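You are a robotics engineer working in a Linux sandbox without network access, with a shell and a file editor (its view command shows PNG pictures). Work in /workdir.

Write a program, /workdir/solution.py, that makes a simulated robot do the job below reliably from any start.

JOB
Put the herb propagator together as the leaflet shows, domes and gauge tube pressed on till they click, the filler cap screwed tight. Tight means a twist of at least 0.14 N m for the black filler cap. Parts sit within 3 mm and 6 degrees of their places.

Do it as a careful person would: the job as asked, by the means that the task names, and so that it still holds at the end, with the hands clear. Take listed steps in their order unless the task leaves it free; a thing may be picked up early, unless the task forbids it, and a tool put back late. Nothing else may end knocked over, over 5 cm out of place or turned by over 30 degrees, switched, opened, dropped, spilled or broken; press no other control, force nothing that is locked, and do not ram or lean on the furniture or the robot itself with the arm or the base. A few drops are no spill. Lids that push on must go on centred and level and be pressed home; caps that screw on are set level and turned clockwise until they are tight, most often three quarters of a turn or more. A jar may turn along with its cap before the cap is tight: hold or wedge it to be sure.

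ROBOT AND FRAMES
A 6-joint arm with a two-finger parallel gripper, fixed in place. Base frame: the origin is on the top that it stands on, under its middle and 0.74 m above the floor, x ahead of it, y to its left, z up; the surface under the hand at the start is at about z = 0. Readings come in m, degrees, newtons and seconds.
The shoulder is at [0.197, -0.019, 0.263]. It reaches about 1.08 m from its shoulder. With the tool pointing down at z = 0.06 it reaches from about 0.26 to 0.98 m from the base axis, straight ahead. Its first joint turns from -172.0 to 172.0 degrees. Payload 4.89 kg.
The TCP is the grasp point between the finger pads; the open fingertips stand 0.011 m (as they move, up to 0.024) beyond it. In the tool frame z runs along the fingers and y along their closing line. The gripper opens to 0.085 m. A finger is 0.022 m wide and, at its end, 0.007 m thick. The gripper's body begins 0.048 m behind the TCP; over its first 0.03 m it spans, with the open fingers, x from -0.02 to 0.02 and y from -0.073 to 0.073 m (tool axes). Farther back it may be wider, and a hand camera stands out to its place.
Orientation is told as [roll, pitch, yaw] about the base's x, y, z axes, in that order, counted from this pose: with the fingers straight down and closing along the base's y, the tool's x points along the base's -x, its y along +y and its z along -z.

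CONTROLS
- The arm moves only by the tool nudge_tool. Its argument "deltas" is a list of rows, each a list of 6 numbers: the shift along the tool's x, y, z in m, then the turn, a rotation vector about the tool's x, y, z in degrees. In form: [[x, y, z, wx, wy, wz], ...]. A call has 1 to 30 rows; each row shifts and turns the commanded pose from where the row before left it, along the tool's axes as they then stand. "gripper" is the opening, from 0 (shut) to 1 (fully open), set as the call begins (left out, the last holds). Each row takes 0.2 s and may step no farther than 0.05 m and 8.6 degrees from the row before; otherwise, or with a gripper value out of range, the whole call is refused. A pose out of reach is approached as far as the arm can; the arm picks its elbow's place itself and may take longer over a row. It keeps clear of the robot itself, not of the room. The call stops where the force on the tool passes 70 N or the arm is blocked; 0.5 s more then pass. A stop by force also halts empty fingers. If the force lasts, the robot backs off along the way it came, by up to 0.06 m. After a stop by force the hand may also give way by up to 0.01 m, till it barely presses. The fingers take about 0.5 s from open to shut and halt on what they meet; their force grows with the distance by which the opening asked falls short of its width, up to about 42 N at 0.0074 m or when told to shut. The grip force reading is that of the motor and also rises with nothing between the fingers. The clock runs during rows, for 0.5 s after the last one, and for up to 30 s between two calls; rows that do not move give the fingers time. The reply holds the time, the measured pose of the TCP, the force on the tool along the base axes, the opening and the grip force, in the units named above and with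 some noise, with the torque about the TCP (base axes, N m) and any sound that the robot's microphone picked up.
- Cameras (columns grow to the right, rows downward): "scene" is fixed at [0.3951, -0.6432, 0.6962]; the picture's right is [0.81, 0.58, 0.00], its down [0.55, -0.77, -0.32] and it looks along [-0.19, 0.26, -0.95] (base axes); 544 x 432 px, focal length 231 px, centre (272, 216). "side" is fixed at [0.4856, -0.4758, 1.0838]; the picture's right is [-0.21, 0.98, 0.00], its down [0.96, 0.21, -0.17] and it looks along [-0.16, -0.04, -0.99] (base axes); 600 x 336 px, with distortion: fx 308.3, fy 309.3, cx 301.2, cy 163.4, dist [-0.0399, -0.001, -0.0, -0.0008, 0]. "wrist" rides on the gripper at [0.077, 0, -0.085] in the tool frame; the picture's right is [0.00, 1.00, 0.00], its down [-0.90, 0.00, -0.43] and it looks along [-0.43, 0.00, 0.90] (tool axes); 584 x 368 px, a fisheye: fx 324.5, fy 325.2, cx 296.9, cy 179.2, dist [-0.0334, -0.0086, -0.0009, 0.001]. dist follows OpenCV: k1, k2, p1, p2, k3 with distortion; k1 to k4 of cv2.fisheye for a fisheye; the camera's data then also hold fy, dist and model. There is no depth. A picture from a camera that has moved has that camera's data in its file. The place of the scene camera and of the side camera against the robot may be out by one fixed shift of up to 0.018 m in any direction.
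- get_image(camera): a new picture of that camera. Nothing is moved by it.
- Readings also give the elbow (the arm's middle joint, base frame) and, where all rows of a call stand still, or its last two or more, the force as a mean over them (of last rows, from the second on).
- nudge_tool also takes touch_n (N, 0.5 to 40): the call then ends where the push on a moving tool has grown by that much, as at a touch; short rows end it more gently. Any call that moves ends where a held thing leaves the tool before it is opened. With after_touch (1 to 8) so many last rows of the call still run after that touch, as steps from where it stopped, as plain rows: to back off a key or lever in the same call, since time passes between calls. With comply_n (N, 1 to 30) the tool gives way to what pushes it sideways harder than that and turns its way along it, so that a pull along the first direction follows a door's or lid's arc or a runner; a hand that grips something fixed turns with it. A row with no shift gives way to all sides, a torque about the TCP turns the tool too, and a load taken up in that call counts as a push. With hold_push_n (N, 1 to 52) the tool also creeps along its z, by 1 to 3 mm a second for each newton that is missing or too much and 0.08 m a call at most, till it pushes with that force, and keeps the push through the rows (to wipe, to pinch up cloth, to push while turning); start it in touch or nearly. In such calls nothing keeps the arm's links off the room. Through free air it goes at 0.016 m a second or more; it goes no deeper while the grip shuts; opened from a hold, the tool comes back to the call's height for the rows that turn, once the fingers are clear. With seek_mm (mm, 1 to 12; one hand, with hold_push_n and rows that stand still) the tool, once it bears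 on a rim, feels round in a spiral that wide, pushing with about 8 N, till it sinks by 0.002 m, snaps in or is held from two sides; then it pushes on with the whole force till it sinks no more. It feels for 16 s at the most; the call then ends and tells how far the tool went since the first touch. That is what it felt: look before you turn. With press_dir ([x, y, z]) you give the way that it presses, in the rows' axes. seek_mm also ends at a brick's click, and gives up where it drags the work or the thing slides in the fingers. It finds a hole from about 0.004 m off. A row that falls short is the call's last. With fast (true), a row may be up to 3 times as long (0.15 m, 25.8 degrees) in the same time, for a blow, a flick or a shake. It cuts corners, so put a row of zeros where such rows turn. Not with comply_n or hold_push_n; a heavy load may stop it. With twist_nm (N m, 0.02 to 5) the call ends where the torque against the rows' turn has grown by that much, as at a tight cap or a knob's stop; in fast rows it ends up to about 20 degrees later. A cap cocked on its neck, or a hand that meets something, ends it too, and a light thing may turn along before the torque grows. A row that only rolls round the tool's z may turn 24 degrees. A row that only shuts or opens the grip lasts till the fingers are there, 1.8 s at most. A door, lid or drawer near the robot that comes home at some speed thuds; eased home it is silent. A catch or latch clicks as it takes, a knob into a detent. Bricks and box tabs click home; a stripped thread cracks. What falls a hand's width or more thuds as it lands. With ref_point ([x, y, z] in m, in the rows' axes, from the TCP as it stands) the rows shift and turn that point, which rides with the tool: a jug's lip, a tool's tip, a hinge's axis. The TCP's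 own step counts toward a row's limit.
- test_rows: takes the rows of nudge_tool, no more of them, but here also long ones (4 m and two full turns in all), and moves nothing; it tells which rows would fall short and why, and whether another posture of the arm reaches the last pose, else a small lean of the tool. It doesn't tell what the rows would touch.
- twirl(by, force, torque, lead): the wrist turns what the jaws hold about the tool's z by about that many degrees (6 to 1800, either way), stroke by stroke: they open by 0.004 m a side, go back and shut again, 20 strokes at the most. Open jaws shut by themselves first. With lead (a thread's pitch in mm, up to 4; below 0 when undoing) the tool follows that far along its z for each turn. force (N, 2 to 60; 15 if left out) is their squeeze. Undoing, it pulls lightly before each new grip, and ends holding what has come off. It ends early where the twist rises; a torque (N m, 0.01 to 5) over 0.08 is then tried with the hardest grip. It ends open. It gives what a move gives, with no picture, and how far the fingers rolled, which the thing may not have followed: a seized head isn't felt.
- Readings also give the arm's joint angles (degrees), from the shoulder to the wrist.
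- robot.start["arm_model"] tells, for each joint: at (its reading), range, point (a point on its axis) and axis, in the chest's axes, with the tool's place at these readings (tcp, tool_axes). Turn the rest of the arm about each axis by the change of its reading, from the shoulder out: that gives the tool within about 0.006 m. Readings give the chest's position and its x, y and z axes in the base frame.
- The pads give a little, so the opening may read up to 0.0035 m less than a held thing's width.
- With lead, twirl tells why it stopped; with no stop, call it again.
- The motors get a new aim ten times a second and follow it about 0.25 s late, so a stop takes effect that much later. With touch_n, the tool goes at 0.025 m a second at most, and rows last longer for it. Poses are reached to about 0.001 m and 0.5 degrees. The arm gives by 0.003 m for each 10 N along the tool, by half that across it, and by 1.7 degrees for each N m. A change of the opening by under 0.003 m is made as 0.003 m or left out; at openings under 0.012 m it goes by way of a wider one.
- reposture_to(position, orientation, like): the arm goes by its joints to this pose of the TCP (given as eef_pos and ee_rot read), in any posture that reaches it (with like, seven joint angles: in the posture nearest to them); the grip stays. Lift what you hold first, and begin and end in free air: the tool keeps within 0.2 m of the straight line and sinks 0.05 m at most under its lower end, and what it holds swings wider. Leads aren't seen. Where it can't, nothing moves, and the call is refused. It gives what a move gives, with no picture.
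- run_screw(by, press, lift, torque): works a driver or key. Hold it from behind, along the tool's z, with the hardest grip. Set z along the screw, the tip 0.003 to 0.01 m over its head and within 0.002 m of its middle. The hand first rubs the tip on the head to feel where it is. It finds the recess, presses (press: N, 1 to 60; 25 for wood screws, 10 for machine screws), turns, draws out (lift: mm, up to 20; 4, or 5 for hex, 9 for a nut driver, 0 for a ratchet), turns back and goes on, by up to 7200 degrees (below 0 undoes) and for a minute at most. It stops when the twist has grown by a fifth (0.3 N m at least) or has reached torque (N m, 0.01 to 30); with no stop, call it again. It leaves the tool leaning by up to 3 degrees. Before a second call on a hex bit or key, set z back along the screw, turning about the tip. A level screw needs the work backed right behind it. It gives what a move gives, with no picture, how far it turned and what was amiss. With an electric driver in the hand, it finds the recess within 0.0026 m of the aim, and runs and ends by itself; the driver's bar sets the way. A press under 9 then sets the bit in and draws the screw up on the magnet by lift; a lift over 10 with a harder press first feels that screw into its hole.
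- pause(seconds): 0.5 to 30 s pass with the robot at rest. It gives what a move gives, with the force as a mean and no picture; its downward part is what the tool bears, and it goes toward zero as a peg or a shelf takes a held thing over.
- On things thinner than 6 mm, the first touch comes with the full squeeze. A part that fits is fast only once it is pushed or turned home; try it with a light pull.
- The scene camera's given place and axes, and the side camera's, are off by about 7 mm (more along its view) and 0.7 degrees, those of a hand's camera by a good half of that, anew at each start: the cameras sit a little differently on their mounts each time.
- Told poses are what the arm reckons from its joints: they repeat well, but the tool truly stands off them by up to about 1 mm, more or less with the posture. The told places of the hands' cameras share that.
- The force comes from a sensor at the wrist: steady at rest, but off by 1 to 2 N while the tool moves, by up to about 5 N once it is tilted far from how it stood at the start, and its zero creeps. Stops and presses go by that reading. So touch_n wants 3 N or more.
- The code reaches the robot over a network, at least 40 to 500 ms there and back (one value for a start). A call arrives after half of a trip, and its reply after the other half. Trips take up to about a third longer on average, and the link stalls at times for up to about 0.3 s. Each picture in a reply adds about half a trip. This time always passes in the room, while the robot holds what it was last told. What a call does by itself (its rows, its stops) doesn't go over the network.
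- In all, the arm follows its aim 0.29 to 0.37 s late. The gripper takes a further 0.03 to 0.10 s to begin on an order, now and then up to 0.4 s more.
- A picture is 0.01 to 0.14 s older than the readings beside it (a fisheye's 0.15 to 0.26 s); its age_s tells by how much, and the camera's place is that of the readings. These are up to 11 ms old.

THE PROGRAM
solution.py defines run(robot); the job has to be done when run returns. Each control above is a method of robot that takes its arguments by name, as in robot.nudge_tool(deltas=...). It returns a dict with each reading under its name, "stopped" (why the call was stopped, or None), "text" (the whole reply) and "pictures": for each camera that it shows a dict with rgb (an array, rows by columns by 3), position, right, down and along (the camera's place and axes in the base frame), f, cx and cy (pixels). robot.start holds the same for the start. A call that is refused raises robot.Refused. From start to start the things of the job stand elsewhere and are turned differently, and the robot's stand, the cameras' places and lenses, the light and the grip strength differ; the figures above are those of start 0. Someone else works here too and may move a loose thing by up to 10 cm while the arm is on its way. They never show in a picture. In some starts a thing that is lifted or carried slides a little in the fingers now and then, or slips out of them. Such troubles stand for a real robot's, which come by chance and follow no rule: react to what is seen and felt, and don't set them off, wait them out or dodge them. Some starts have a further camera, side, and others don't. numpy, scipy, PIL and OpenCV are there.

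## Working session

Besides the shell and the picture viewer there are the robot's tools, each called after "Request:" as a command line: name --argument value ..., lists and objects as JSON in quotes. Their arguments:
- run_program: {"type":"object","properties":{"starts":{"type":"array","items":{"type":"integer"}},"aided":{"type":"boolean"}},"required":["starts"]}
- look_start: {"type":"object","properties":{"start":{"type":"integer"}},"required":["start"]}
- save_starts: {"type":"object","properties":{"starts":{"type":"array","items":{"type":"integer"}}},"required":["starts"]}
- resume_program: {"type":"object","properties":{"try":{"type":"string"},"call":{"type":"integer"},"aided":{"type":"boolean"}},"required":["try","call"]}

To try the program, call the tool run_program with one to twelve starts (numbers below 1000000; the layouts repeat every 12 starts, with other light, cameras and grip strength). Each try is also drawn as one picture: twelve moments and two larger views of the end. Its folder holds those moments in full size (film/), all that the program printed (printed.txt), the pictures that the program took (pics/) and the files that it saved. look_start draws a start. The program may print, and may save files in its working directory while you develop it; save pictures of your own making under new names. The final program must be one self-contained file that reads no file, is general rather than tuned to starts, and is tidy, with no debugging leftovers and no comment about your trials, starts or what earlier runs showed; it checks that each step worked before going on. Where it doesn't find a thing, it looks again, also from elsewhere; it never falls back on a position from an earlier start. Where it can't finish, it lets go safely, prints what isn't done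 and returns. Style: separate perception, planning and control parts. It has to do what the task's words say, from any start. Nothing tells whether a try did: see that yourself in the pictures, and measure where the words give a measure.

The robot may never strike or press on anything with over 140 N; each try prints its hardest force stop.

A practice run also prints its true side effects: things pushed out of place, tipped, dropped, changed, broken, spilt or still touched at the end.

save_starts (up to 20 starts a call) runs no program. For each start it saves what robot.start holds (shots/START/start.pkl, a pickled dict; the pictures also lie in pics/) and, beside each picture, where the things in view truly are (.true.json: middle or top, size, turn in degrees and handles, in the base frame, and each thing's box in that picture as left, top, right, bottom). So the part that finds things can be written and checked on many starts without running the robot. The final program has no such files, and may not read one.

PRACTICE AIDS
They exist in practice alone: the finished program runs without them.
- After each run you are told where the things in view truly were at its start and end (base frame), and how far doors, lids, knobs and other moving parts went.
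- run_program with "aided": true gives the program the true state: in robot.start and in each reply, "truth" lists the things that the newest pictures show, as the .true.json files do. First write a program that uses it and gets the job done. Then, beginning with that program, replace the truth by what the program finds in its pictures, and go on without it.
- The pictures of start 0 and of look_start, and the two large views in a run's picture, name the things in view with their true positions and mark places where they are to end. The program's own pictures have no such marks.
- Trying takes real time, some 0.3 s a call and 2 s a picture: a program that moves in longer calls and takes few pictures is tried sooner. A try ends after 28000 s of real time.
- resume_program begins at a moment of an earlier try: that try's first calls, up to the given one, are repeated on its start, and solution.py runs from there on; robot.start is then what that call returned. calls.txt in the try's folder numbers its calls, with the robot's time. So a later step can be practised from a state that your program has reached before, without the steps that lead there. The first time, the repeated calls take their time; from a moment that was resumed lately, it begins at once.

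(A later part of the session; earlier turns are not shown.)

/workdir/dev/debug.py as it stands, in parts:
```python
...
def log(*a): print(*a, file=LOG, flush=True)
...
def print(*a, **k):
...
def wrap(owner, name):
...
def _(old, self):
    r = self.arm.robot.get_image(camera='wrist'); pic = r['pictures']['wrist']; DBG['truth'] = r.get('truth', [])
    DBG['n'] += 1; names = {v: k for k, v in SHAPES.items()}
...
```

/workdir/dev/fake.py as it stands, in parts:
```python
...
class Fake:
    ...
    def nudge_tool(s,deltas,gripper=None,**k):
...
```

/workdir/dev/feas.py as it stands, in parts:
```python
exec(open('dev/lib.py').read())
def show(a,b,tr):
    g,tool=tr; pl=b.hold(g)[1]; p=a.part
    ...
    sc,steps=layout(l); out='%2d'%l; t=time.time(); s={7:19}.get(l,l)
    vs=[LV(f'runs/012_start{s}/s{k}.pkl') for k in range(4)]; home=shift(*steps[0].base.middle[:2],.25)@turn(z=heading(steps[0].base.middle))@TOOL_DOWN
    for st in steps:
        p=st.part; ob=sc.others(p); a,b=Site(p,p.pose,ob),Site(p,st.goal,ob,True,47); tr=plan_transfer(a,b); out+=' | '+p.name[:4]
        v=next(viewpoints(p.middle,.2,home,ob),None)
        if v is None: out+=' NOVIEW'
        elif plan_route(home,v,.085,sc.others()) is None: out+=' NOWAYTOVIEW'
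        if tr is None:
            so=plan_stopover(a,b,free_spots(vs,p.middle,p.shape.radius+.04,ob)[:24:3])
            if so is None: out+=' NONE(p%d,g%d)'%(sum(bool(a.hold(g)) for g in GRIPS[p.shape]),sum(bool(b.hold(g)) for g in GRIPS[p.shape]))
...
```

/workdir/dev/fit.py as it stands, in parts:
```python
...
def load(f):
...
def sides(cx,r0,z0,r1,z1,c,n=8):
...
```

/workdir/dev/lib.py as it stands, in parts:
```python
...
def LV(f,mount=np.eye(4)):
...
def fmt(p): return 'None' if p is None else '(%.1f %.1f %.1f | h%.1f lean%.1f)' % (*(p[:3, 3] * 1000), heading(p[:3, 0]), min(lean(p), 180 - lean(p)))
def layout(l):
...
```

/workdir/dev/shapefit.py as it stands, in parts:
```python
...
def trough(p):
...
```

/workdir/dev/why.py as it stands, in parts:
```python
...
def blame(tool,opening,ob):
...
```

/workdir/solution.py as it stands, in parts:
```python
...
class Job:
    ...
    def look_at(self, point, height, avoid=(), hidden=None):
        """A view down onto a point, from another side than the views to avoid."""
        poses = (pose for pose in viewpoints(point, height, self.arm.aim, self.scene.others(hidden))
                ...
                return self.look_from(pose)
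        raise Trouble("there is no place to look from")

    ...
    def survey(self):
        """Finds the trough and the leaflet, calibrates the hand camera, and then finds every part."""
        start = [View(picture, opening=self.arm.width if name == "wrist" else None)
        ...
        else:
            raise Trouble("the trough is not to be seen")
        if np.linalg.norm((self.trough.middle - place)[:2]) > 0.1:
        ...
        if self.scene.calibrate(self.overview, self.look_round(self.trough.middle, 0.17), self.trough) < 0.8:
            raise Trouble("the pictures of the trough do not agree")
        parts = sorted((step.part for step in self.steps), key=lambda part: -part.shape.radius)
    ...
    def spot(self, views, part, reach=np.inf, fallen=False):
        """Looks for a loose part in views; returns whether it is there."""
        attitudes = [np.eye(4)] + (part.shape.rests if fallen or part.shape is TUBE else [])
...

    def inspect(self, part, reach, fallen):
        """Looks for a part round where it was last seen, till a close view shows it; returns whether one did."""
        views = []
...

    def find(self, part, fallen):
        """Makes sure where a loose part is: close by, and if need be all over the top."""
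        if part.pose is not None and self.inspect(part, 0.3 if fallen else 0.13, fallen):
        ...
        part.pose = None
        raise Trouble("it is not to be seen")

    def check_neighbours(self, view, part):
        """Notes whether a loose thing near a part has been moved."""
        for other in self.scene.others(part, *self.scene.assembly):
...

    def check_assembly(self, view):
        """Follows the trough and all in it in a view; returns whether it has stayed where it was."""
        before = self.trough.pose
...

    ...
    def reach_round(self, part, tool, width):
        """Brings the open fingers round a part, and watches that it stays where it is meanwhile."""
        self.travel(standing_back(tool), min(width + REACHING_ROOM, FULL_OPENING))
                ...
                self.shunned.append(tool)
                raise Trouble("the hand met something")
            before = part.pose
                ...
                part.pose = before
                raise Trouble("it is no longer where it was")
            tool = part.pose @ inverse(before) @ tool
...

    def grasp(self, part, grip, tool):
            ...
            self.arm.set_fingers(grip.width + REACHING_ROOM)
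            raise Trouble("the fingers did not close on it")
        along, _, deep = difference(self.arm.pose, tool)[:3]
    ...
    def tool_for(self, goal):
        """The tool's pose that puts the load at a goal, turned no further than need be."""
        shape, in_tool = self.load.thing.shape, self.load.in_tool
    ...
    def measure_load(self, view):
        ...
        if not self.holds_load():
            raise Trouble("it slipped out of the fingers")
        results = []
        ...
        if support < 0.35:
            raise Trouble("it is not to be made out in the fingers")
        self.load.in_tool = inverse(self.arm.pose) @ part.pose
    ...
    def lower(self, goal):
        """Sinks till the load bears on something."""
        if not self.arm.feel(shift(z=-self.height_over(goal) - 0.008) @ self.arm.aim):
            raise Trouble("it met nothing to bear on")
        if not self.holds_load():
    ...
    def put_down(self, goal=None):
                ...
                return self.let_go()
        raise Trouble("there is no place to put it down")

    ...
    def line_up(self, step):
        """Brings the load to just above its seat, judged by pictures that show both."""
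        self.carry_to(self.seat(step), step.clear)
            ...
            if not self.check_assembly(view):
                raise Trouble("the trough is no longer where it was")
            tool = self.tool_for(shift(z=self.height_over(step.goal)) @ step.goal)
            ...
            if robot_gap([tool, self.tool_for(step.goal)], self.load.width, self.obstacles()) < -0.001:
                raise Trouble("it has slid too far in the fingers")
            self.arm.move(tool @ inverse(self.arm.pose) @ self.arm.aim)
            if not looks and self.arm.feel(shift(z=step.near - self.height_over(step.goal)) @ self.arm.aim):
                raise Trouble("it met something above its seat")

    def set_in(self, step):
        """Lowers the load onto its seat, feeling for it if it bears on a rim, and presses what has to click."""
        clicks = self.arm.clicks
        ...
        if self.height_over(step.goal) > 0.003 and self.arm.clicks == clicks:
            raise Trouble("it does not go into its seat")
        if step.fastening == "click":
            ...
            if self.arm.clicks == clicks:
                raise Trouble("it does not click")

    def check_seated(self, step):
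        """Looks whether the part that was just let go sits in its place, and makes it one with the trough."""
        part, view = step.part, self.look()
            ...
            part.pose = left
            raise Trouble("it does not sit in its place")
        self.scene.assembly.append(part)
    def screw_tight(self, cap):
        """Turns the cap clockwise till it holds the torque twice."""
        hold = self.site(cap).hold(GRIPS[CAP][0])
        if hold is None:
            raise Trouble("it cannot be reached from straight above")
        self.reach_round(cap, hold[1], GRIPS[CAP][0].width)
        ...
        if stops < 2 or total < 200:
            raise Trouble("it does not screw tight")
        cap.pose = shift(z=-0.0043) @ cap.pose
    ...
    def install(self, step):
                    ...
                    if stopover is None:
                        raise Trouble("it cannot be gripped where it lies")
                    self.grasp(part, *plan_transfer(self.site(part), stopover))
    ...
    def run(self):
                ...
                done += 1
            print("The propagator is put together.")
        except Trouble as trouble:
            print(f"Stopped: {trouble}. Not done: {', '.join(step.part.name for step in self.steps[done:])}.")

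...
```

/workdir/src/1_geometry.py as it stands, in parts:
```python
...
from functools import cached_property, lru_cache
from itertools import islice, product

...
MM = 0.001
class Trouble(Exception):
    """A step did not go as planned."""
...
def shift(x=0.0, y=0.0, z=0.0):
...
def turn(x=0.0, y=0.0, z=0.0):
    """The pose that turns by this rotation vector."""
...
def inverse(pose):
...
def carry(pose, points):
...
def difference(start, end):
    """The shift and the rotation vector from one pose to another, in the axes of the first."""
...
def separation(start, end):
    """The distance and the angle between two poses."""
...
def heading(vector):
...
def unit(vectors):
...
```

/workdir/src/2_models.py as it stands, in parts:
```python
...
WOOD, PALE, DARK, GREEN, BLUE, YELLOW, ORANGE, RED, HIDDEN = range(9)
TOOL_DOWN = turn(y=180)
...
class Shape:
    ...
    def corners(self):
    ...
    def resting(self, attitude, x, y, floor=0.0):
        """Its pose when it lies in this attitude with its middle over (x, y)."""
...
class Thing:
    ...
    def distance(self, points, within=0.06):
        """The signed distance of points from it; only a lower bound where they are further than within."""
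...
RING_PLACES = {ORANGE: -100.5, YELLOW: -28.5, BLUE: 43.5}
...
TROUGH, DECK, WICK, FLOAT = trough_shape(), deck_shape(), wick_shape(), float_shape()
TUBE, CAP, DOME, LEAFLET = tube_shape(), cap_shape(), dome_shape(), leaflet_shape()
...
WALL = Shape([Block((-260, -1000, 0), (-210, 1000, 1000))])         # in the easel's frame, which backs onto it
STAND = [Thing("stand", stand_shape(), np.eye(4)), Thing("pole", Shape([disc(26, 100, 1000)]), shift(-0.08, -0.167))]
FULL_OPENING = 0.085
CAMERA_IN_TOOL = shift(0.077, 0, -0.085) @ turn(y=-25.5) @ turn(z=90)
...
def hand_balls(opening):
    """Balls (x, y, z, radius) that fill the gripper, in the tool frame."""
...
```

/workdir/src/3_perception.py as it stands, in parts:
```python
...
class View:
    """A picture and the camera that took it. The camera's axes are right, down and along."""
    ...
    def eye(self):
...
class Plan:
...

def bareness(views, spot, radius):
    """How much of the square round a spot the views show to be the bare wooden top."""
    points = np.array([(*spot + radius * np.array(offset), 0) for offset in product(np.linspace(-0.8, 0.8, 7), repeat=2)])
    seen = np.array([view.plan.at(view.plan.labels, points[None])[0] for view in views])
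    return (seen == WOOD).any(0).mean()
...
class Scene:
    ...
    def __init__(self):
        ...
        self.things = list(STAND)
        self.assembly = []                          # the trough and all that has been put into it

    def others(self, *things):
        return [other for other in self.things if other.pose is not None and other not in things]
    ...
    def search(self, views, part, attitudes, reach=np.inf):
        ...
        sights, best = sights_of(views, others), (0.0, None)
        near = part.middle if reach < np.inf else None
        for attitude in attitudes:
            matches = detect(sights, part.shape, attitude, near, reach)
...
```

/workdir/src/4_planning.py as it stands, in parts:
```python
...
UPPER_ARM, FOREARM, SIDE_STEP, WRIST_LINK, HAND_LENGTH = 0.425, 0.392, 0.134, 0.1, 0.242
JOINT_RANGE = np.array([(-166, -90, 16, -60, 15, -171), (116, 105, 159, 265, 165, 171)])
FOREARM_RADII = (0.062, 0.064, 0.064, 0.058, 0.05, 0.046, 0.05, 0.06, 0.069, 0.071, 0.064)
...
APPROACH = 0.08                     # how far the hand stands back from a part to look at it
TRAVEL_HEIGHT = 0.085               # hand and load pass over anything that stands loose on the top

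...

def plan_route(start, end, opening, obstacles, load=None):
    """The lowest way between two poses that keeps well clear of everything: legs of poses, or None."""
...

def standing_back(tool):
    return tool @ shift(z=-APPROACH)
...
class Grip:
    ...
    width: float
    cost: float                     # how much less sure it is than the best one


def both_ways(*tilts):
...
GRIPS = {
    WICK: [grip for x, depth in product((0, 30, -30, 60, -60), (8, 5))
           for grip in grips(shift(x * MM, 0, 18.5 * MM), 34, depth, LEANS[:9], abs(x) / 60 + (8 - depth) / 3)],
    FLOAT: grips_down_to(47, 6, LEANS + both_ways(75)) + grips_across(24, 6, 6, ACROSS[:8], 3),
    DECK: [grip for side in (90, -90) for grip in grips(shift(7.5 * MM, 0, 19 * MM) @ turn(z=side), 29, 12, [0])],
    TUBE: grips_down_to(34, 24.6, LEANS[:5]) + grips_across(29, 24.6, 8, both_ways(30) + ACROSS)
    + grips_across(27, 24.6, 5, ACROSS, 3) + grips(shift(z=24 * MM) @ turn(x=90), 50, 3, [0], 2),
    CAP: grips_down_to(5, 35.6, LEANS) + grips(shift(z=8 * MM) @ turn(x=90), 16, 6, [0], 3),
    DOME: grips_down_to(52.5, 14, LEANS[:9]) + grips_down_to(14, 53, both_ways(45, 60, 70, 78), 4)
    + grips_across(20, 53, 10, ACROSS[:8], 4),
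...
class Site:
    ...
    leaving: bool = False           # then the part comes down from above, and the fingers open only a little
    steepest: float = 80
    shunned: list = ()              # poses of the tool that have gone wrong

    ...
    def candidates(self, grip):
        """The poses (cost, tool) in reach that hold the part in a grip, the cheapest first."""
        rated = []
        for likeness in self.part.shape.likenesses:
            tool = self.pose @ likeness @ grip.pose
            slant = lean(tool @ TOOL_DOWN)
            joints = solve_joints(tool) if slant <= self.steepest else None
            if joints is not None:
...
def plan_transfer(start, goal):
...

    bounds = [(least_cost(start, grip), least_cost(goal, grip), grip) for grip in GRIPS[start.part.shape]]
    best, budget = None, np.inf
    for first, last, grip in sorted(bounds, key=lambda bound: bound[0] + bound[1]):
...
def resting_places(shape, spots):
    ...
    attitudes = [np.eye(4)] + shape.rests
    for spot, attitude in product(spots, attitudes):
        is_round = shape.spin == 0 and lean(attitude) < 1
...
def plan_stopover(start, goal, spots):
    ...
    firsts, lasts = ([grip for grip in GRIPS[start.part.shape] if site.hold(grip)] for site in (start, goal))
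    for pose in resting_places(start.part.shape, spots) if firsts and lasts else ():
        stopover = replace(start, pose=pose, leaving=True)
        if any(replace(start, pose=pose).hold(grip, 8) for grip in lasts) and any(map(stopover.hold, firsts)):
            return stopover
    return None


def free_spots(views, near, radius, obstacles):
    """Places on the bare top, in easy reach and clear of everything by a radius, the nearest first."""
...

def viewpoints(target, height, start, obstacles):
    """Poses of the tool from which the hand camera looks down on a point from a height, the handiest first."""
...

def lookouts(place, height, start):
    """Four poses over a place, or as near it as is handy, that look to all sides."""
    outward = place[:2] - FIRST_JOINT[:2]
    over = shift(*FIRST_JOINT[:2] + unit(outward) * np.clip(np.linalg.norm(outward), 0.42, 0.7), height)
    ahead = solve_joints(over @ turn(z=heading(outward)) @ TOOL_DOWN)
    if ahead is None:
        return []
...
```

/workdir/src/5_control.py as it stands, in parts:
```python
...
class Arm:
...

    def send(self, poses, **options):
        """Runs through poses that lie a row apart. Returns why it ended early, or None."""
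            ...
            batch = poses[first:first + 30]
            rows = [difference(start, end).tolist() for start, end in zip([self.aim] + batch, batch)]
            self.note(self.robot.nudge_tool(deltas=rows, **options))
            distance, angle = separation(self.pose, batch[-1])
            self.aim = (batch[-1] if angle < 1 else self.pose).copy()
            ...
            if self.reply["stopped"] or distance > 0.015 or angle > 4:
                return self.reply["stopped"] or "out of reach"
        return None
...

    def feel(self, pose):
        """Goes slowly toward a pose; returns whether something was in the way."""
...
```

```bash
cd /workdir && python3 - <<'EOF'
s=open('src/4_planning.py').read()
def rep(a,b):
    global s
    assert s.count(a)==1,a
    s=s.replace(a,b)
rep("[(-166, -90, 16, -60, 15, -171)","[(-122, -90, 16, -60, 15, -171)")
a=s.index('def plan_route('); b=s.index('def standing_back(')
s=s[:a]+'''def routes(start, end, opening, obstacles, load=None):
    """Ways between two poses that keep well clear of everything, the lowest first; each is legs of poses."""
    def gap(poses):
        return min(robot_gap(poses, opening, obstacles), load.gap(poses, obstacles) if load else 1.0)

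    def raised(pose, height, pull):
        lowest = carry(pose, hand_balls(round(opening, 3))[:, :3])[:, 2].min()
        if load:
            lowest = min(lowest, carry(pose @ load.in_tool, load.thing.shape.corners)[:, 2].min())
        outward = pose[:2, 3] - FIRST_JOINT[:2]
        return shift(*pull * (0.55 * unit(outward) - outward), max(0.0, height - lowest)) @ pose

    def exits(pose):
        """Poses close by from which the hand may rise, and the room that it has to keep on its way."""
        room = gap([pose])
        room = min(ROOM, room - 0.3 * abs(room) - 0.0003)
        aside = [shift(*carry(turn(z=angle), (0.05, 0, 0.015))) @ pose for angle in range(0, 360, 60)]
        options = [shift(z=0.01) @ standing_back(pose)] + aside
        yield pose, room
        yield from ((option, room) for option in options if gap(straight_line(pose, option, 0.012)) >= room)

    def way_up(options, height, pull):
        for pose, room in options:
            top = raised(pose, height, pull)
            if gap([top]) >= ROOM and gap(straight_line(pose, top, 0.02)) >= room:
                return pose, top
        return None

    heights = TRAVEL_HEIGHT + np.array([0, 0.025, 0.05, 0.08, 0.12, 0.17, 0.25, 0.33])
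    for count in (1, None):
        options = [list(islice(exits(pose), count)) for pose in (start, end)]
        for height, pull in product(heights, (0, 0.25, 0.6)):
            first = way_up(options[0], height, pull)
            last = first and way_up(options[1], height, pull)
            middle = last and joint_line(first[1], last[1])
            if middle and gap(middle) >= ROOM:
                yield straight_legs(start, *first) + [middle] + straight_legs(*last[::-1], end)


def straight_legs(*corners):
    return [straight_line(start, end, 0.03) for start, end in zip(corners, corners[1:]) if not np.allclose(start, end)]


'''+s[b:]
rep('''TRAVEL_HEIGHT = 0.085 ''','''ROOM = 0.012                        # what is kept free round the robot on its way
TRAVEL_HEIGHT = 0.085 ''')
rep('''    cost: float                     # how much less sure it is than the best one
''','''    cost: float                     # how much less sure it is than the best one
    rough: bool = False             # then the part shifts as the fingers shut, and is only taken elsewhere
''')
rep('''    WICK: [grip for x, depth in product((0, 30, -30, 60, -60), (8, 5))
           for grip in grips(shift(x * MM, 0, 18.5 * MM), 34, depth, LEANS[:9], abs(x) / 60 + (8 - depth) / 3)],
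''','''    WICK: [grip for x, depth in product((0, 30, -30, 60, -60), (8, 5))
           for grip in grips(shift(x * MM, 0, 18.5 * MM), 34, depth, LEANS[:9], abs(x) / 60 + (8 - depth) / 3)]
    + [replace(grip, rough=True) for x, roll in product((0, 40, -40), (12, -12))
       for grip in grips(shift(x * MM, 0, 18.5 * MM) @ turn(x=roll), 35, 9, LEANS[:3], 2 + abs(x) / 60)],
''')
rep('''    DECK: [grip for side in (90, -90) for grip in grips(shift(7.5 * MM, 0, 19 * MM) @ turn(z=side), 29, 12, [0])],
''','''    DECK: [grip for side in (90, -90) for grip in grips(shift(7.5 * MM, 0, 19 * MM) @ turn(z=side), 29, 12, [0])]
    + [replace(grip, pose=shift(RING_PLACES[YELLOW] * MM) @ turn(z=side) @ grip.pose)
       for side in (0, 180, 30, 210, -30, 150) for grip in grips_down_to(8, 55.2, LEANS[:9], 2)],
''')
rep("DOME: grips_down_to(52.5, 14, LEANS[:9]) +","DOME: grips_down_to(52.5, 14, LEANS + both_ways(75)) +")
rep('''    bounds = [(least_cost(start, grip), least_cost(goal, grip), grip) for grip in GRIPS[start.part.shape]]
''','''    bounds = [(least_cost(start, grip), least_cost(goal, grip), grip) for grip in GRIPS[start.part.shape]]
''')
rep('''        rated = []
        for likeness in self.part.shape.likenesses:
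''','''        rated = []
        for likeness in () if grip.rough and self.is_seat else self.part.shape.likenesses:
''')
rep("    steepest: float = 80\n","    is_seat: bool = False           # then the grip has to be sure, and upright enough to press\n")
rep("if slant <= self.steepest else None","if slant <= (47 if self.is_seat else 80) else None")
open('src/4_planning.py','w').write(s)
s=open('dev/feas.py').read()
s=s.replace('True,47)','True,True)').replace("def show(","def plan_route(*a): return next(routes(*a),None)\ndef show(")
s=s.replace("v=next(viewpoints(p.middle,.2,home,ob),None)\n        if v is None: out+=' NOVIEW'\n        elif plan_route(home,v,.085,sc.others()) is None: out+=' NOWAYTOVIEW'","v=next((v for v in islice(viewpoints(p.middle,.2,home,ob),12) if plan_route(home,v,.085,sc.others())),None)\n        if v is None: out+=' NOVIEW'")
open('dev/feas.py','w').write(s)
EOF
(python3 dev/feas.py 7 4 0 2 & python3 dev/feas.py 8 3 5 11; wait)
```

```text
 7 | wick#94 16°3>16°3 VIA #0 0°10>0°2 | floa#0 0°35>0°15 | pot #1 0°7>0°20 | gaug#7 45°5>45°12 | fill#1 10°5>10°4 | oran#0 0°19>0°2 | yell#0 0°17>0°2 | blue#2 10°26>10°3 | dome#0 0°34>0°21 | dome#0 0°32>0°29 | dome#4 20°12>20°22 10s
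 4 | wick#0 0°10>0°2 | floa#1 10°22>10°16 | pot #0 0°7>0°27 | gaug#35 45°3>0°9 VIA #7 45°3>45°12 | fill#6 30°5>30°4 | oran#0 0°35>0°2 | yell#0 0°16>0°2 | blue#0 0°34>0°2 | dome#0 0°30>0°25 | dome#0 0°18>0°33 | dome#4 20°4>20°34 10s
 0 | wick#0 0°10>0°2 | floa#0 0°21>0°15 | pot #1 0°7>0°26 | gaug#13 0°4>0°4 VIA #8 45°5>45°12 | fill#0 0°5>0°4 | oran#1 10°9>10°3 | yell#5 30°21>30°3 | blue#0 0°26>0°2 | dome#0 0°37>0°23 | dome#0 0°37>0°22 | dome#4 20°9>20°28 9s
 2 | wick#0 0°10>0°2 | floa#0 0°27>0°14 | pot #1 0°7>0°17 | gaug#16 15°5>15°5 VIA #8 45°5>45°12 | fill#0 0°5>0°4 | oran#0 0°12>0°2 | yell#1 10°8>10°3 | blue#0 0°27>0°2 | dome#0 0°24>0°12 | dome#0 0°33>0°15 | dome#0 0°18>0°16 11s
 8 | wick#0 0°10>0°2 | floa#0 0°34>0°15 | pot #0 0°7>0°21 | gaug NONE(p3,g11) | fill#8 45°5>45°4 | oran#0 0°29>0°2 | yell#0 0°31>0°2 | blue#0 0°16>0°2 | dome#0 0°31>0°24 | dome#4 20°24>20°20 | dome#11 75°4>62°2 NOROUTE VIA #7 50°6>45°18 13s
 3 | wick#0 0°10>0°2 | floa#0 0°37>0°12 | pot #0 0°7>0°23 | gaug#15 15°5>15°5 VIA #8 45°5>45°12 | fill#0 0°5>0°4 | oran#0 0°41>0°2 | yell#0 0°30>0°2 | blue#0 0°16>0°2 | dome#0 0°37>0°34 | dome#0 0°33>0°30 | dome#1 10°15>10°30 10s
 5 | wick#0 0°10>0°2 | floa#0 0°23>0°15 | pot #0 0°7>0°18 | gaug#10 30°5>60°18 VIA #0 0°34>0°17 | fill#0 0°5>0°4 | oran#0 0°27>0°2 | yell#5 30°20>30°3 | blue#0 0°14>0°2 | dome#0 0°33>0°16 | dome#0 0°37>0°21 | dome#0 0°18>0°25 9s
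11 | wick#36 0°9>0°2 | floa#0 0°34>0°15 | pot #1 0°7>0°27 | gaug#31 33°2>33°2 VIA #8 45°5>45°12 | fill#0 0°5>0°4 | oran#1 10°43>10°3 | yell#0 0°22>0°2 | blue#0 0°20>0°2 | dome#0 0°25>0°25 | dome#0 0°27>0°27 | dome#0 0°31>0°34 10s
```

```bash
cd /workdir && cat > dev/t.py <<'EOF'
exec(open('dev/why.py').read().split("if __name__")[0])
sc,steps=layout(8); vs=[LV(f'runs/012_start8/s{k}.pkl') for k in range(4)]
for st in steps:
    p=st.part
    if 'tube' in p.name or 'dome of the blue' in p.name:
        ob=sc.others(p); a=Site(p,p.pose,ob)
        sp=free_spots(vs,p.middle,p.shape.radius+.04,ob); print(p.name,len(sp),np.round(sp[:24:3],2).tolist())
        for i,g in enumerate(GRIPS[p.shape]):
            h=a.hold(g)
            if h: print(i,'%.1f'%h[0],fmt(h[1]),solve_joints(h[1]).round(),[(round(1000*x[0]),*x[1:]) for x in blame(h[1],g.width+.018,ob)[:2]])
    p.pose=st.goal
EOF
python3 dev/t.py
```

```text
gauge tube 32 [[-0.1, -0.4], [-0.22, -0.36], [-0.26, -0.32], [-0.26, -0.28], [-0.34, -0.4], [-0.3, -0.28], [-0.38, -0.4], [-0.38, -0.32]]
32 8.2 (-46.7 -470.4 33.0 | h82.1 lean33.2) [-108.   38.  107.  119.  112.  -10.] [(2, 'at', 'hand', 'table'), (18, '-25', 'fore', 'pole')]
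33 10.7 (-47.0 -477.9 31.5 | h76.1 lean46.9) [-107.   46.   93.   97.  113.   -3.] [(2, 'at', 'hand', 'table'), (19, '-25', 'hand', 'table')]
35 5.3 (-43.3 -461.1 28.0 | h-179.4 lean30.0) [-105.   37.  130.  176.  119. -108.] [(8, 'at', 'hand', 'table'), (10, 'at', 'body', 'trough')]
dome of the blue pot 23 [[-0.14, -0.36], [-0.26, -0.28], [-0.26, -0.36], [-0.3, -0.28], [-0.26, -0.4], [-0.3, -0.4], [-0.34, -0.4], [-0.38, -0.4]]
11 11.9 (-137.0 -287.9 69.5 | h105.0 lean75.0) [-119.   44.  108.   82.  133.  -14.] [(4, 'at', 'fore', 'pole'), (10, '-80', 'wrist', 'leaflet')]
```

```bash
cd /workdir && python3 - <<'EOF'
s=open('src/4_planning.py').read()
def rep(a,b):
    global s
    assert s.count(a)==1,a
    s=s.replace(a,b)
a=s.index('    def exits(pose):'); b=s.index('def straight_legs(')
s=s[:a]+'''    def room_at(pose):
        """The room to keep on the way from a pose that may itself have little."""
        room = gap([pose])
        return min(ROOM, room - 0.3 * abs(room) - 0.0003)

    def climb(pose):
        """Short steps that lead from a tight place up and into the open."""
        steps = [shift(*0.012 * unit(np.array(way))) for way in product((-1, 0, 1), (-1, 0, 1), (0, 1)) if any(way)]
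        steps += [shift(*FIRST_JOINT) @ turn(z=angle) @ shift(*-FIRST_JOINT) for angle in (1.5, -1.5)]
        poses, room = [pose], room_at(pose)
        while len(poses) < 25 and gap(straight_line(poses[-1], raised(poses[-1], TRAVEL_HEIGHT, 0), 0.02)) < ROOM:
            rated = [(gap([step @ poses[-1]]), step @ poses[-1]) for step in steps]
            least, best = max(rated, key=lambda option: min(option[0], 2 * ROOM) + 0.3 * option[1][2, 3])
            if least < room:
                break
            poses.append(best)
        return poses

    def way_up(poses, height, pull):
        top = raised(poses[-1], height, pull)
        return gap([top]) >= ROOM and gap(straight_line(poses[-1], top, 0.02)) >= room_at(poses[-1]) and [top]

    heights = TRAVEL_HEIGHT + np.array([0, 0.025, 0.05, 0.08, 0.12, 0.17, 0.25, 0.33])
    for cramped in (False, True):
        leaving, coming = (climb(pose) if cramped else [pose] for pose in (start, end))
        for height, pull in product(heights, (0, 0.25, 0.6)):
            first = way_up(leaving, height, pull)
            last = first and way_up(coming, height, pull)
            middle = last and joint_line(*first, *last)
            if middle and gap(middle) >= ROOM:
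                legs = [leaving[1:], *straight_legs(leaving[-1], *first), middle, *straight_legs(*last, coming[-1]),
                        coming[-2::-1]]
                yield [leg for leg in legs if leg]


'''+s[b:]
a=s.index('def free_spots('); b=s.index('def viewpoints(')
s=s[:a]+'''def free_spots(plans, near, radius, obstacles):
    """Places on the bare top, clear of everything by a radius and with room for the arm, the nearest first."""
    grid = np.array(list(product(np.arange(-0.8, 0.8, 0.04), repeat=2)))
    grid = grid[abs(np.linalg.norm(grid, axis=1) - 0.58) < 0.2] + FIRST_JOINT[:2]
    points = np.column_stack([grid, np.full(len(grid), 0.01)])
    points = points[np.min([thing.distance(points, radius) for thing in obstacles], 0) > radius]
    for x, y, _ in sorted(points, key=lambda point: np.linalg.norm(point - near)):
        hand = shift(x, y, 0.05) @ turn(z=heading((x, y))) @ TOOL_DOWN
        if bareness(plans, (x, y), radius) > 0.95 and robot_gap([hand], 0.05, obstacles) > 2 * ROOM:
            yield x, y


'''+s[b:]
open('src/4_planning.py','w').write(s)
s=open('src/3_perception.py').read()
rep('def bareness(views, spot, radius):','def bareness(plans, spot, radius):')
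rep('How much of the square round a spot the views show','How much of the square round a spot the plans show')
rep('[view.plan.at(view.plan.labels, points[None])[0] for view in views]','[plan.at(plan.labels, points[None])[0] for plan in plans]')
rep('(*spot + radius * np.array(offset), 0)','(*radius * np.array(offset) + spot[:2], 0)')
open('src/3_perception.py','w').write(s)
s=open('dev/feas.py').read()
rep("free_spots(vs,p.middle,p.shape.radius+.04,ob)[:24:3]","islice(free_spots([v.plan for v in vs],p.middle,p.shape.radius+.04,ob),0,24,3)")
open('dev/feas.py','w').write(s)
EOF
(python3 dev/feas.py 7 4 1 & python3 dev/feas.py 8 5 11; wait)
```

```text
 7 | wick#94 16°3>16°3 VIA #0 0°10>0°2 | floa#0 0°35>0°15 | pot #1 0°7>0°20 | gaug#7 45°5>45°12 | fill#1 10°5>10°4 | oran#0 0°19>0°2 | yell#0 0°17>0°2 | blue#2 10°26>10°3 | dome#0 0°34>0°21 | dome#0 0°32>0°29 | dome#4 20°12>20°22 9s
 4 | wick#0 0°10>0°2 | floa#1 10°22>10°16 | pot #0 0°7>0°27 | gaug#35 45°3>0°9 VIA #7 45°3>45°12 | fill#6 30°5>30°4 | oran#0 0°35>0°2 | yell#0 0°16>0°2 | blue#0 0°34>0°2 | dome#0 0°30>0°25 | dome#0 0°18>0°33 | dome#4 20°4>20°34 10s
 1 | wick#0 0°10>0°2 | floa#6 30°22>30°19 | pot #0 0°7>0°27 | gaug#14 0°4>0°4 VIA #8 45°5>45°12 | fill#0 0°5>0°4 | oran#0 0°41>0°2 | yell#0 0°21>0°2 | blue#0 0°31>0°2 | dome#0 0°37>0°28 | dome#0 0°30>0°33 | dome#1 10°13>10°32 10s
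 8 | wick#0 0°10>0°2 | floa#0 0°34>0°15 | pot #0 0°7>0°21 | gaug#35 30°5>0°9 VIA #8 45°2>45°12 NOROUTE | fill#8 45°5>45°4 | oran#0 0°29>0°2 | yell#0 0°31>0°2 | blue#0 0°16>0°2 | dome#0 0°31>0°24 | dome#4 20°24>20°20 | dome NONE(p1,g13) 13s
 5 | wick#0 0°10>0°2 | floa#0 0°23>0°15 | pot #0 0°7>0°18 | gaug#10 30°5>60°18 VIA #0 0°34>0°17 | fill#0 0°5>0°4 | oran#0 0°27>0°2 | yell#5 30°20>30°3 | blue#0 0°14>0°2 | dome#0 0°33>0°16 | dome#0 0°37>0°21 | dome#0 0°18>0°25 9s
11 | wick#36 0°9>0°2 | floa#0 0°34>0°15 | pot #1 0°7>0°27 | gaug#31 33°2>33°2 VIA #8 45°5>45°12 | fill#0 0°5>0°4 | oran#1 10°43>10°3 | yell#0 0°22>0°2 | blue#0 0°20>0°2 | dome#0 0°25>0°25 | dome#0 0°27>0°27 | dome#0 0°31>0°34 10s
```

```bash
cd /workdir && cat > dev/t.py <<'EOF'
exec(open('dev/why.py').read().split("if __name__")[0])
sc,steps=layout(8); vs=[LV(f'runs/012_start8/s{k}.pkl') for k in range(4)]
for st in steps[:-1]: st.part.pose=st.goal
p=steps[-1].part; ob=sc.others(p); a=Site(p,p.pose,ob); g=GRIPS[DOME][11]
sp=list(free_spots([v.plan for v in vs],p.middle,p.shape.radius+.04,ob)); print(len(sp))
for s in sp[::3]:
    b=Site(p,shift(*s),ob,True); h=b.hold(g); c=b.candidates(g)
    print(np.round(s,2),len(c),h and fmt(h[1]), '' if h else max(blame(t,.02,ob)[0] for _,t in c))
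tool=a.hold(g)[1]; t=time.time()
r=next(routes(tool,shift(.3,-.3,.2)@TOOL_DOWN@turn(z=90),.014,ob,Load(p,inverse(tool)@p.pose,.014)),None); print(time.time()-t, r and [(len(l),fmt(l[-1])) for l in r])
EOF
python3 dev/t.py
```

```text
0
0.6463780403137207 [(11, '(-63.1 -356.9 134.9 | h105.0 lean75.0)'), (1, '(-63.1 -356.9 154.5 | h105.0 lean75.0)'), (11, '(300.0 -300.0 200.0 | h90.0 lean0.0)')]
```

```bash
cd /workdir && python3 - <<'EOF'
s=open('src/4_planning.py').read()
def rep(a,b):
    global s
    assert s.count(a)==1,a
    s=s.replace(a,b)
rep('''    for pose in resting_places(start.part.shape, spots) if firsts and lasts else ():
        stopover = replace(start, pose=pose, leaving=True)
        if any(replace(start, pose=pose).hold(grip, 8) for grip in lasts) and any(map(stopover.hold, firsts)):
            return stopover
''','''    for budget, pose in product((6, 12), resting_places(start.part.shape, spots) if firsts and lasts else ()):
        stopover = replace(start, pose=pose, leaving=True)
        if any(replace(start, pose=pose).hold(grip, budget) for grip in lasts) and any(map(stopover.hold, firsts)):
            return stopover
''')
rep('''    for spot, attitude in product(spots, attitudes):''','''    for attitude, spot in product(attitudes, spots):''')
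open('src/4_planning.py','w').write(s)

s=open('src/3_perception.py').read()
rep('''        self.assembly = []                          # the trough and all that has been put into it
''','''        self.assembly = []                          # the trough and all that has been put into it
        self.plans = set()                          # what has been seen of the top
''')
rep('''        near = part.middle if reach < np.inf else None
''','''        self.plans.update(view.plan for view in views)
        near = part.middle if reach < np.inf else None
''')
open('src/3_perception.py','w').write(s)

s=open('src/5_control.py').read()
rep('''    def send(self, poses, **options):''','''    def rows_through(self, poses):
        return [difference(start, end).tolist() for start, end in zip([self.aim] + poses, poses)]

    def allows(self, poses):
        """Whether the arm's own check finds a way through these poses in reach and clear of the robot."""
        rows = self.rows_through(poses[::-1 - len(poses) // 30][::-1])
        return "fall short" not in self.robot.test_rows(deltas=rows)["text"]

    def send(self, poses, **options):''')
rep('''            rows = [difference(start, end).tolist() for start, end in zip([self.aim] + batch, batch)]
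            self.note(self.robot.nudge_tool(deltas=rows, **options))
''','''            self.note(self.robot.nudge_tool(deltas=self.rows_through(batch), **options))
''')
rep('''self.reply["stopped"] or "out of reach"''','''self.reply["stopped"] or "it fell short"''')
rep('''    def feel(self, pose):''','''    def withdraw(self, pose):
        """Goes toward a pose as far as the arm can."""
        self.send(straight_line(self.aim, pose, 0.02) + [pose] * 2, touch_n=3 * TOUCH)

    def feel(self, pose):''')
open('src/5_control.py','w').write(s)

s=open('dev/feas.py').read()
rep("    vs=[LV(f'runs/012_start{s}/s{k}.pkl') for k in range(4)]; home","    P0=np.array([x.part.middle[:2] for x in steps]); bareness=lambda pl,sp,r: float(np.linalg.norm(P0-sp,axis=1).min()<.15); home")
rep("islice(free_spots([v.plan for v in vs],p.middle,p.shape.radius+.04,ob),0,24,3)","list(islice(free_spots([],p.middle,p.shape.radius+.04,ob),0,36,4))")
open('dev/feas.py','w').write(s)
EOF
cat > src/6_job.py <<'EOF'


# ======================================================================================================
# The job
# ======================================================================================================

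SURVEY_HEIGHT, CLOSE = 0.37, 0.2    # of the hand as it surveys the top, and of the camera as it inspects a part
ATTEMPTS = 10
FOUND, STILL_THERE = 0.55, 0.45     # the least score of a search, and the least support of an outline
IN_FINGERS = (0.003, 0.0005, 0.003, 0.5, 3, 0.7)            # how far a held part may be off, in the tool's axes
CAP_TORQUE = 0.3                    # newton metres


class Job:
    def __init__(self, robot):
        self.arm, self.scene = Arm(robot), Scene()
        self.trough = Thing("trough", TROUGH)
        self.steps = leaflet_steps(self.trough)
        self.scene.things += [self.trough] + [step.part for step in self.steps]
        self.load = None
        self.shunned = []                           # holds that went wrong
        self.fallen = set()                         # parts that may lie any way up

    # ---- moving and looking

    def look(self):
        return View(self.arm.picture(), self.scene.mount, self.arm.width)

    def obstacles(self):
        return self.scene.others(self.load and self.load.thing)

    def site(self, part, pose=None, **limits):
        return Site(part, part.pose if pose is None else pose, self.scene.others(part), shunned=self.shunned, **limits)

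    def seat(self, step):
        return self.site(step.part, step.goal, leaving=True, is_seat=True)

    def travel(self, pose, opening=FULL_OPENING, onward=()):
        """Takes the hand to a pose, if there is a clear way there and onward. Empty fingers open as asked."""
        breadth = self.load.width if self.load else max(opening, self.arm.width)
        for legs in islice(routes(self.arm.aim, pose, breadth, self.obstacles(), self.load), 6):
            if self.arm.allows([*chain(*legs), *onward]):
                self.arm.follow(legs, **{} if self.load else {"gripper": min(opening / FULL_OPENING, 1.0)})
                return True
        return False

    def look_round(self, place, height=SURVEY_HEIGHT):
        return [self.look() for pose in lookouts(place, height, self.arm.aim) if self.travel(pose)]

    def look_at(self, point, height, avoid=(), hidden=None):
        """A view down onto a point, from another side than the views to avoid."""
        poses = (pose for pose in viewpoints(point, height, self.arm.aim, self.scene.others(hidden))
                 if all(np.linalg.norm(carry(pose, CAMERA_IN_TOOL[:3, 3]) - view.eye) > 0.1 for view in avoid))
        if not any(map(self.travel, islice(poses, 12))):
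            raise Trouble("there is no place to look from")
        return self.look()

    def stations(self):
        """Places over the top from which to search it."""
        centre = self.trough.middle
        places = [carry(shift(*centre) @ turn(z=angle), (0.33, 0, 0)) for angle in (0, 180, 60, 240, 120, 300)]
        return [centre] + [place for place in map(handy, places) if bareness(self.scene.plans, place, 0.15) > 0.6]

    # ---- finding things

    def find_trough(self):
        """Goes over the top till the hand camera shows the trough; returns views all round it."""
        views = [View(picture, opening=self.arm.width if name == "wrist" else None)
                 for name, picture in self.arm.robot.start["pictures"].items()]
        glimpses = [pose[:3, 3] for _, pose in detect(sights_of(views, STAND), TROUGH, np.eye(4))[:2]]
        self.arm.withdraw(shift(z=max(0.0, SURVEY_HEIGHT - self.arm.aim[2, 3])) @ self.arm.aim)
        sweep = [carry(turn(z=angle), self.arm.aim[:3, 3]) for angle in (0, 40, -40, 80, -80, 120, -120)]
        plans = [view.plan for view in views]
        for place in map(handy, glimpses + sweep):
            if bareness(plans, place, 0.15) < 0.3 and np.linalg.norm((place - self.arm.aim[:3, 3])[:2]) > 0.1:
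                continue
            views = self.look_round(place)
            plans += [view.plan for view in views]
            matches = detect(sights_of(views, STAND), TROUGH, np.eye(4))
            if matches and matches[0][0] > FOUND:
                self.trough.pose = matches[0][1]
                near = np.linalg.norm((handy(self.trough.middle) - place)[:2]) < 0.1
                return views if near else self.look_round(self.trough.middle)
        raise Trouble("the trough is not to be seen")

    def survey(self):
        """Finds the trough and the leaflet, calibrates the hand camera, and then finds every part."""
        views = self.find_trough()
        self.scene.assembly.append(self.trough)
        agreement, pose = detect_leaflet(sights_of(views, self.scene.others()))
        if agreement > 0.35:
            self.scene.things += [Thing("leaflet", LEAFLET, pose), Thing("wall", WALL, pose)]
        if self.scene.calibrate(views, self.look_round(self.trough.middle, 0.17), self.trough) < 0.8:
            raise Trouble("the pictures of the trough do not agree")
        missing = sorted((step.part for step in self.steps), key=lambda part: -part.shape.radius)
        missing = [part for part in missing if not self.spot(views, part)]
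        for station in self.stations()[1:]:
            if missing:
                views = self.look_round(station)
                missing = [part for part in missing if not self.spot(views, part)]

    def spot(self, views, part, reach=np.inf):
        """Looks for a loose part in views; returns whether it is there."""
        attitudes = [np.eye(4)] + (part.shape.rests if part in self.fallen or part.shape is TUBE else [])
        score, pose = self.scene.search(views, part, attitudes, reach)
        if score > FOUND:
            part.pose = pose
        return score > FOUND

    def inspect(self, part, reach):
        """Looks for a part round where it was last seen, till a close view shows it; returns whether one did."""
        views = []
        for height in (CLOSE, 0.28, 0.34, CLOSE):
            expected = part.middle
            views.append(self.look_at(expected, height, views, part))
            if self.spot(views[-1:], part, reach):
                if height > CLOSE or np.linalg.norm(part.middle - expected) > 0.05:
                    views = [self.look_at(part.middle, CLOSE, (), part)]
                    if not self.spot(views, part, 0.13):
                        continue
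                self.check_neighbours(views[-1], part)
                return True
        return False

    def find(self, part):
        """Makes sure where a loose part is: close by, and if need be all over the top."""
        if part.pose is not None and self.inspect(part, 0.3 if part in self.fallen else 0.13):
            return
        self.fallen.add(part)
        for station in self.stations():
            part.pose = None
            if self.spot(self.look_round(station), part) and self.inspect(part, 0.13):
                return
        part.pose = None
        raise Trouble("it is not to be seen")

    def check_neighbours(self, view, part):
        """Notes whether a loose thing near a part has been moved."""
        for other in self.scene.others(part, *self.scene.assembly):
            if other.shape in GRIPS and np.linalg.norm(other.middle - part.middle) < 0.25:
                points = carry(other.pose, other.shape.surface)
                if (view.shows(points) & in_sight(points, view.eye, self.scene.others(other))).mean() > 0.7:
                    before = other.pose
                    if self.scene.fit([view], [other], on_level(0.002, 1)) < STILL_THERE:
                        other.pose = before
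                        self.spot([view], other, 0.13)

    def check_assembly(self, view):
        """Follows the trough and all in it in a view; returns whether it has stayed where it was."""
        before = self.trough.pose
        if self.scene.fit([view], self.scene.assembly, on_level(0.002, 0.4)) > 0.35:
            return separation(before, self.trough.pose)[0] < 0.006
        self.scene.move_assembly(before)
        return False

    # ---- taking and leaving

    def reach_round(self, part, tool, width):
        """Brings the open fingers round a part, and watches that it stays where it is meanwhile."""
        if not self.travel(standing_back(tool), min(width + REACHING_ROOM, FULL_OPENING), [tool]):
            self.shunned.append(tool)
            raise Trouble("there is no clear way to it")
        for back in (0.035, 0.0):
            if self.arm.feel(tool @ shift(z=-back)):
                self.shunned.append(tool)
                self.fallen.add(part)
                raise Trouble("the hand met something")
            before = part.pose
            support = self.scene.fit([self.look()], [part], on_level(0.002, 1))
            if support < STILL_THERE or separation(before, part.pose)[0] > 0.006:
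                part.pose = before
                raise Trouble("it is no longer where it was")
            tool = part.pose @ inverse(before) @ tool
        if separation(self.arm.pose, tool)[0] > 0.0015:
            self.arm.feel(tool @ inverse(self.arm.pose) @ self.arm.aim)
        return tool

    def grasp(self, part, grip, tool):
        tool = self.reach_round(part, tool, grip.width)
        self.arm.set_fingers(0.0)
        if abs(self.arm.width - grip.width) > 0.004:
            self.arm.set_fingers(grip.width + REACHING_ROOM)
            self.fallen.add(part)
            raise Trouble("the fingers did not close on it")
        along, _, deep = difference(self.arm.pose, tool)[:3]
        self.load = Load(part, shift(along, 0, deep) @ inverse(tool) @ part.pose, self.arm.width)

    def fetch(self, step):
        """Takes the part in a grip that suits its seat, if need be by way of a better place on the top."""
        part = step.part
        for _ in range(3):
            self.find(part)
            transfer = plan_transfer(self.site(part), self.seat(step))
            if transfer:
                return self.grasp(part, *transfer)
            stopover = plan_stopover(self.site(part), self.seat(step), self.free_spots(part))
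            if stopover is None:
                break
            self.grasp(part, *plan_transfer(self.site(part), stopover))
            self.put_down([stopover.pose])
        raise Trouble("it cannot be gripped where it lies")

    def holds_load(self):
        return abs(self.arm.width - self.load.width) < min(0.005, self.load.width / 2)

    def tool_for(self, goal):
        """The tool's pose that puts the load at a goal, turned no further than need be."""
        shape, in_tool = self.load.thing.shape, self.load.in_tool
        return nearest_likeness(shape, goal, self.arm.pose @ in_tool) @ inverse(in_tool)

    def carry_to(self, site, height):
        """Carries the load to a height over a site; returns whether there was a way."""
        for _ in range(3):
            hold = site.hold(self.load.grip)
            if hold is None:
                break
            if self.travel(shift(z=height) @ hold[1], onward=[hold[1]]):
                return True
            self.shunned.append(hold[1])
        return False

    def measure_load(self, view):
        """Finds how the load sits in the fingers now; a slide counts only if it explains the view clearly better."""
        part = self.load.thing
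        if not self.holds_load():
            raise Trouble("it slipped out of the fingers")
        results = []
        for scale, reaches, handicap in ((0.12, (3, 3), 0), (1, (14, 6, 3), 0.15), (3, (40, 14, 6, 3), 0.25)):
            part.pose = self.arm.pose @ self.load.in_tool
            spread = np.maximum(np.array(IN_FINGERS) * scale, (0, 0.0004, 0, 0, 0, 0))
            results.append((self.scene.fit([view], [part], spread, self.arm.pose, reaches) - handicap, part.pose))
        support, part.pose = max(results, key=lambda result: result[0])
        if support < 0.35:
            raise Trouble("it is not to be made out in the fingers")
        self.load.in_tool = inverse(self.arm.pose) @ part.pose

    def height_over(self, goal):
        return (self.arm.pose @ self.load.in_tool)[2, 3] - goal[2, 3]

    def lower(self, goal):
        """Sinks till the load bears on something."""
        touched = self.arm.feel(shift(z=-self.height_over(goal) - 0.008) @ self.arm.aim)
        if not self.holds_load():
            raise Trouble("it slipped out of the fingers")
        if not touched:
            raise Trouble("it met nothing to bear on")

    def let_go(self):
        load, self.load = self.load, None
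        load.thing.pose = self.arm.pose @ load.in_tool
        self.arm.set_fingers(load.width + RELEASE_ROOM + 0.001)
        self.arm.move(standing_back(self.arm.aim))

    def free_spots(self, part):
        spots = free_spots(self.scene.plans, part.middle, part.shape.radius + 0.04, self.scene.others(part))
        return list(islice(spots, 0, 36, 4))

    def put_down(self, poses):
        """Sets the load on the top, in the first of these poses that can be reached."""
        for pose in poses:
            if self.carry_to(self.site(self.load.thing, pose, leaving=True), 0.03):
                self.lower(pose)
                self.fallen.add(self.load.thing)
                return self.let_go()
        raise Trouble("there is no place to put it down")

    # ---- putting together

    def line_up(self, step):
        """Brings the load to just above its seat, judged by pictures that show both."""
        if not self.carry_to(self.seat(step), step.clear):
            raise Trouble("it cannot be brought to its seat in this grip")
        for looks in range(4):
            view = self.look()
            self.measure_load(view)
            if not self.check_assembly(view):
                raise Trouble("the trough is no longer where it was")
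            tool = self.tool_for(shift(z=self.height_over(step.goal)) @ step.goal)
            distance, angle = separation(self.arm.pose @ self.load.in_tool, tool @ self.load.in_tool)
            if looks and distance < 0.0007 and angle < 1:
                return
            if robot_gap([tool, self.tool_for(step.goal)], self.load.width, self.obstacles()) < -0.001:
                raise Trouble("it has slid too far in the fingers")
            self.arm.move(tool @ inverse(self.arm.pose) @ self.arm.aim)
            if not looks and self.arm.feel(shift(z=step.near - self.height_over(step.goal)) @ self.arm.aim):
                raise Trouble("it met something above its seat")

    def set_in(self, step):
        """Lowers the load onto its seat, feeling for it if it bears on a rim, and presses what has to click."""
        def is_aloft():
            return self.arm.clicks == clicks and self.height_over(step.goal) > 0.0035

        clicks = self.arm.clicks
        self.lower(step.goal)
        if is_aloft():
            self.arm.press(10, seek_mm=4)
        if is_aloft():
            raise Trouble("it does not go into its seat")
        if step.fastening == "click":
            for force in (20, 26, 32):
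                if self.arm.clicks == clicks:
                    self.arm.press(force)
            if self.arm.clicks == clicks:
                raise Trouble("it does not click")

    def check_seated(self, step):
        """Looks whether the part that was just let go sits in its place, and makes it one with the trough."""
        part, view = step.part, self.look()
        left = part.pose
        self.check_assembly(view)
        seat = part.pose = nearest_likeness(part.shape, step.goal, left)
        support = self.scene.fit([view], [part], on_level(0.0015, 0.5))
        distance, angle = separation(seat, part.pose)
        if step.fastening == "click":
            part.pose = seat
        elif support < STILL_THERE or distance > 0.0025:
            part.pose = left
            raise Trouble("it does not sit in its place")
        self.scene.assembly.append(part)

    def screw_tight(self, cap):
        """Turns the cap clockwise till it holds the torque twice."""
        hold = self.site(cap).hold(GRIPS[CAP][0])
        if hold is None:
            raise Trouble("it cannot be reached from straight above")
        self.reach_round(cap, hold[1], GRIPS[CAP][0].width)
        total, stops = 0.0, 0
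        for _ in range(6):
            rolled, met = self.arm.twirl(720, CAP_TORQUE)
            total, stops = total + rolled, met * (stops + 1)
            if stops >= 2 and rolled < 30:
                break
        self.arm.move(standing_back(self.arm.aim))
        if stops < 2 or total < 200:
            raise Trouble("it does not screw tight")
        cap.pose = shift(z=-0.0043) @ cap.pose

    def recover(self, step, keep):
        """Gets the hand clear after a trouble; a load is put down unless it is to be kept."""
        part = step.part
        if self.load and not self.holds_load():
            part.pose = part.shape.resting(np.eye(4), *self.arm.pose[:2, 3])
            self.fallen.add(part)
            self.load = None
        if self.load is None:
            if self.arm.aim[2, 3] < 0.12:
                self.arm.withdraw(standing_back(self.arm.aim))
            return
        self.arm.withdraw(shift(z=max(0.0, step.clear - self.height_over(step.goal))) @ self.arm.aim)
        part.pose = self.arm.pose @ self.load.in_tool
        if not keep:
            self.put_down(resting_places(part.shape, self.free_spots(part)))

    def install(self, step):
        """Carries out one step, and tries it again after a trouble."""
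        for attempt in range(ATTEMPTS):
            try:
                if attempt:
                    self.recover(step, keep=attempt % 2)
                if self.load is None:
                    self.fetch(step)
                self.line_up(step)
                self.set_in(step)
                self.let_go()
                self.check_seated(step)
                if step.fastening == "screw":
                    self.screw_tight(step.part)
                return
            except Trouble as trouble:
                print(f"{step.part.name}: {trouble}")
        raise Trouble(f"the {step.part.name} could not be fitted")

    def run(self):
        done = 0
        try:
            self.survey()
            for step in self.steps:
                self.install(step)
                done += 1
            print("The propagator is put together.")
        except Trouble as trouble:
            print(f"Stopped: {trouble}. Not done: {', '.join(step.part.name for step in self.steps[done:])}.")


def run(robot):
    Job(robot).run()
EOF
python3 - <<'EOF'
s=open('/workdir/src/4_planning.py').read()
def rep(a,b):
    global s
    assert s.count(a)==1,a
    s=s.replace(a,b)
rep('''def lookouts(place, height, start):
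    """Four poses over a place, or as near it as is handy, that look to all sides."""
    outward = place[:2] - FIRST_JOINT[:2]
    over = shift(*FIRST_JOINT[:2] + unit(outward) * np.clip(np.linalg.norm(outward), 0.42, 0.7), height)
    ahead = solve_joints(over @ turn(z=heading(outward)) @ TOOL_DOWN)
''','''def handy(place):
    """The point on the top nearest to a place over which the arm is neither folded nor stretched."""
    outward = place[:2] - FIRST_JOINT[:2]
    return np.r_[FIRST_JOINT[:2] + unit(outward) * np.clip(np.linalg.norm(outward), 0.42, 0.7), 0]


def lookouts(place, height, start):
    """Four poses over a place, or as near it as is handy, that look to all sides."""
    over = shift(*handy(place)) @ shift(z=height)
    ahead = solve_joints(over @ turn(z=heading(place)) @ TOOL_DOWN)
''')
open('/workdir/src/4_planning.py','w').write(s)
s=open('/workdir/src/1_geometry.py').read()
rep('import islice, product','import chain, islice, product')
open('/workdir/src/1_geometry.py','w').write(s)
s=open('/workdir/dev/debug.py').read()
s+='''@wrap(Arm, 'allows')
def _(old, self, poses):
    r = old(self, poses); DBG['calls'] += 1
    if not r: log('    NOT ALLOWED', fmt(poses[-1]))
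    return r
'''
open('/workdir/dev/debug.py','w').write(s)
EOF
dev/build.sh debug; python3 dev/feas.py 8
```

```text
 8 | wick#0 0°10>0°2 | floa#0 0°34>0°15 | pot #0 0°7>0°21 | gaug#35 30°5>0°9 VIA #8 45°5>45°12 | fill#8 45°5>45°4 | oran#0 0°29>0°2 | yell#0 0°31>0°2 | blue#0 0°16>0°2 | dome#0 0°31>0°24 | dome#4 20°24>20°20 | dome#11 75°4>75°13 VIA #0 0°33>0°29 11s
```

```bash
cd /workdir && cp solution.py dev/last_debug.py
```

```text
(no output)
```

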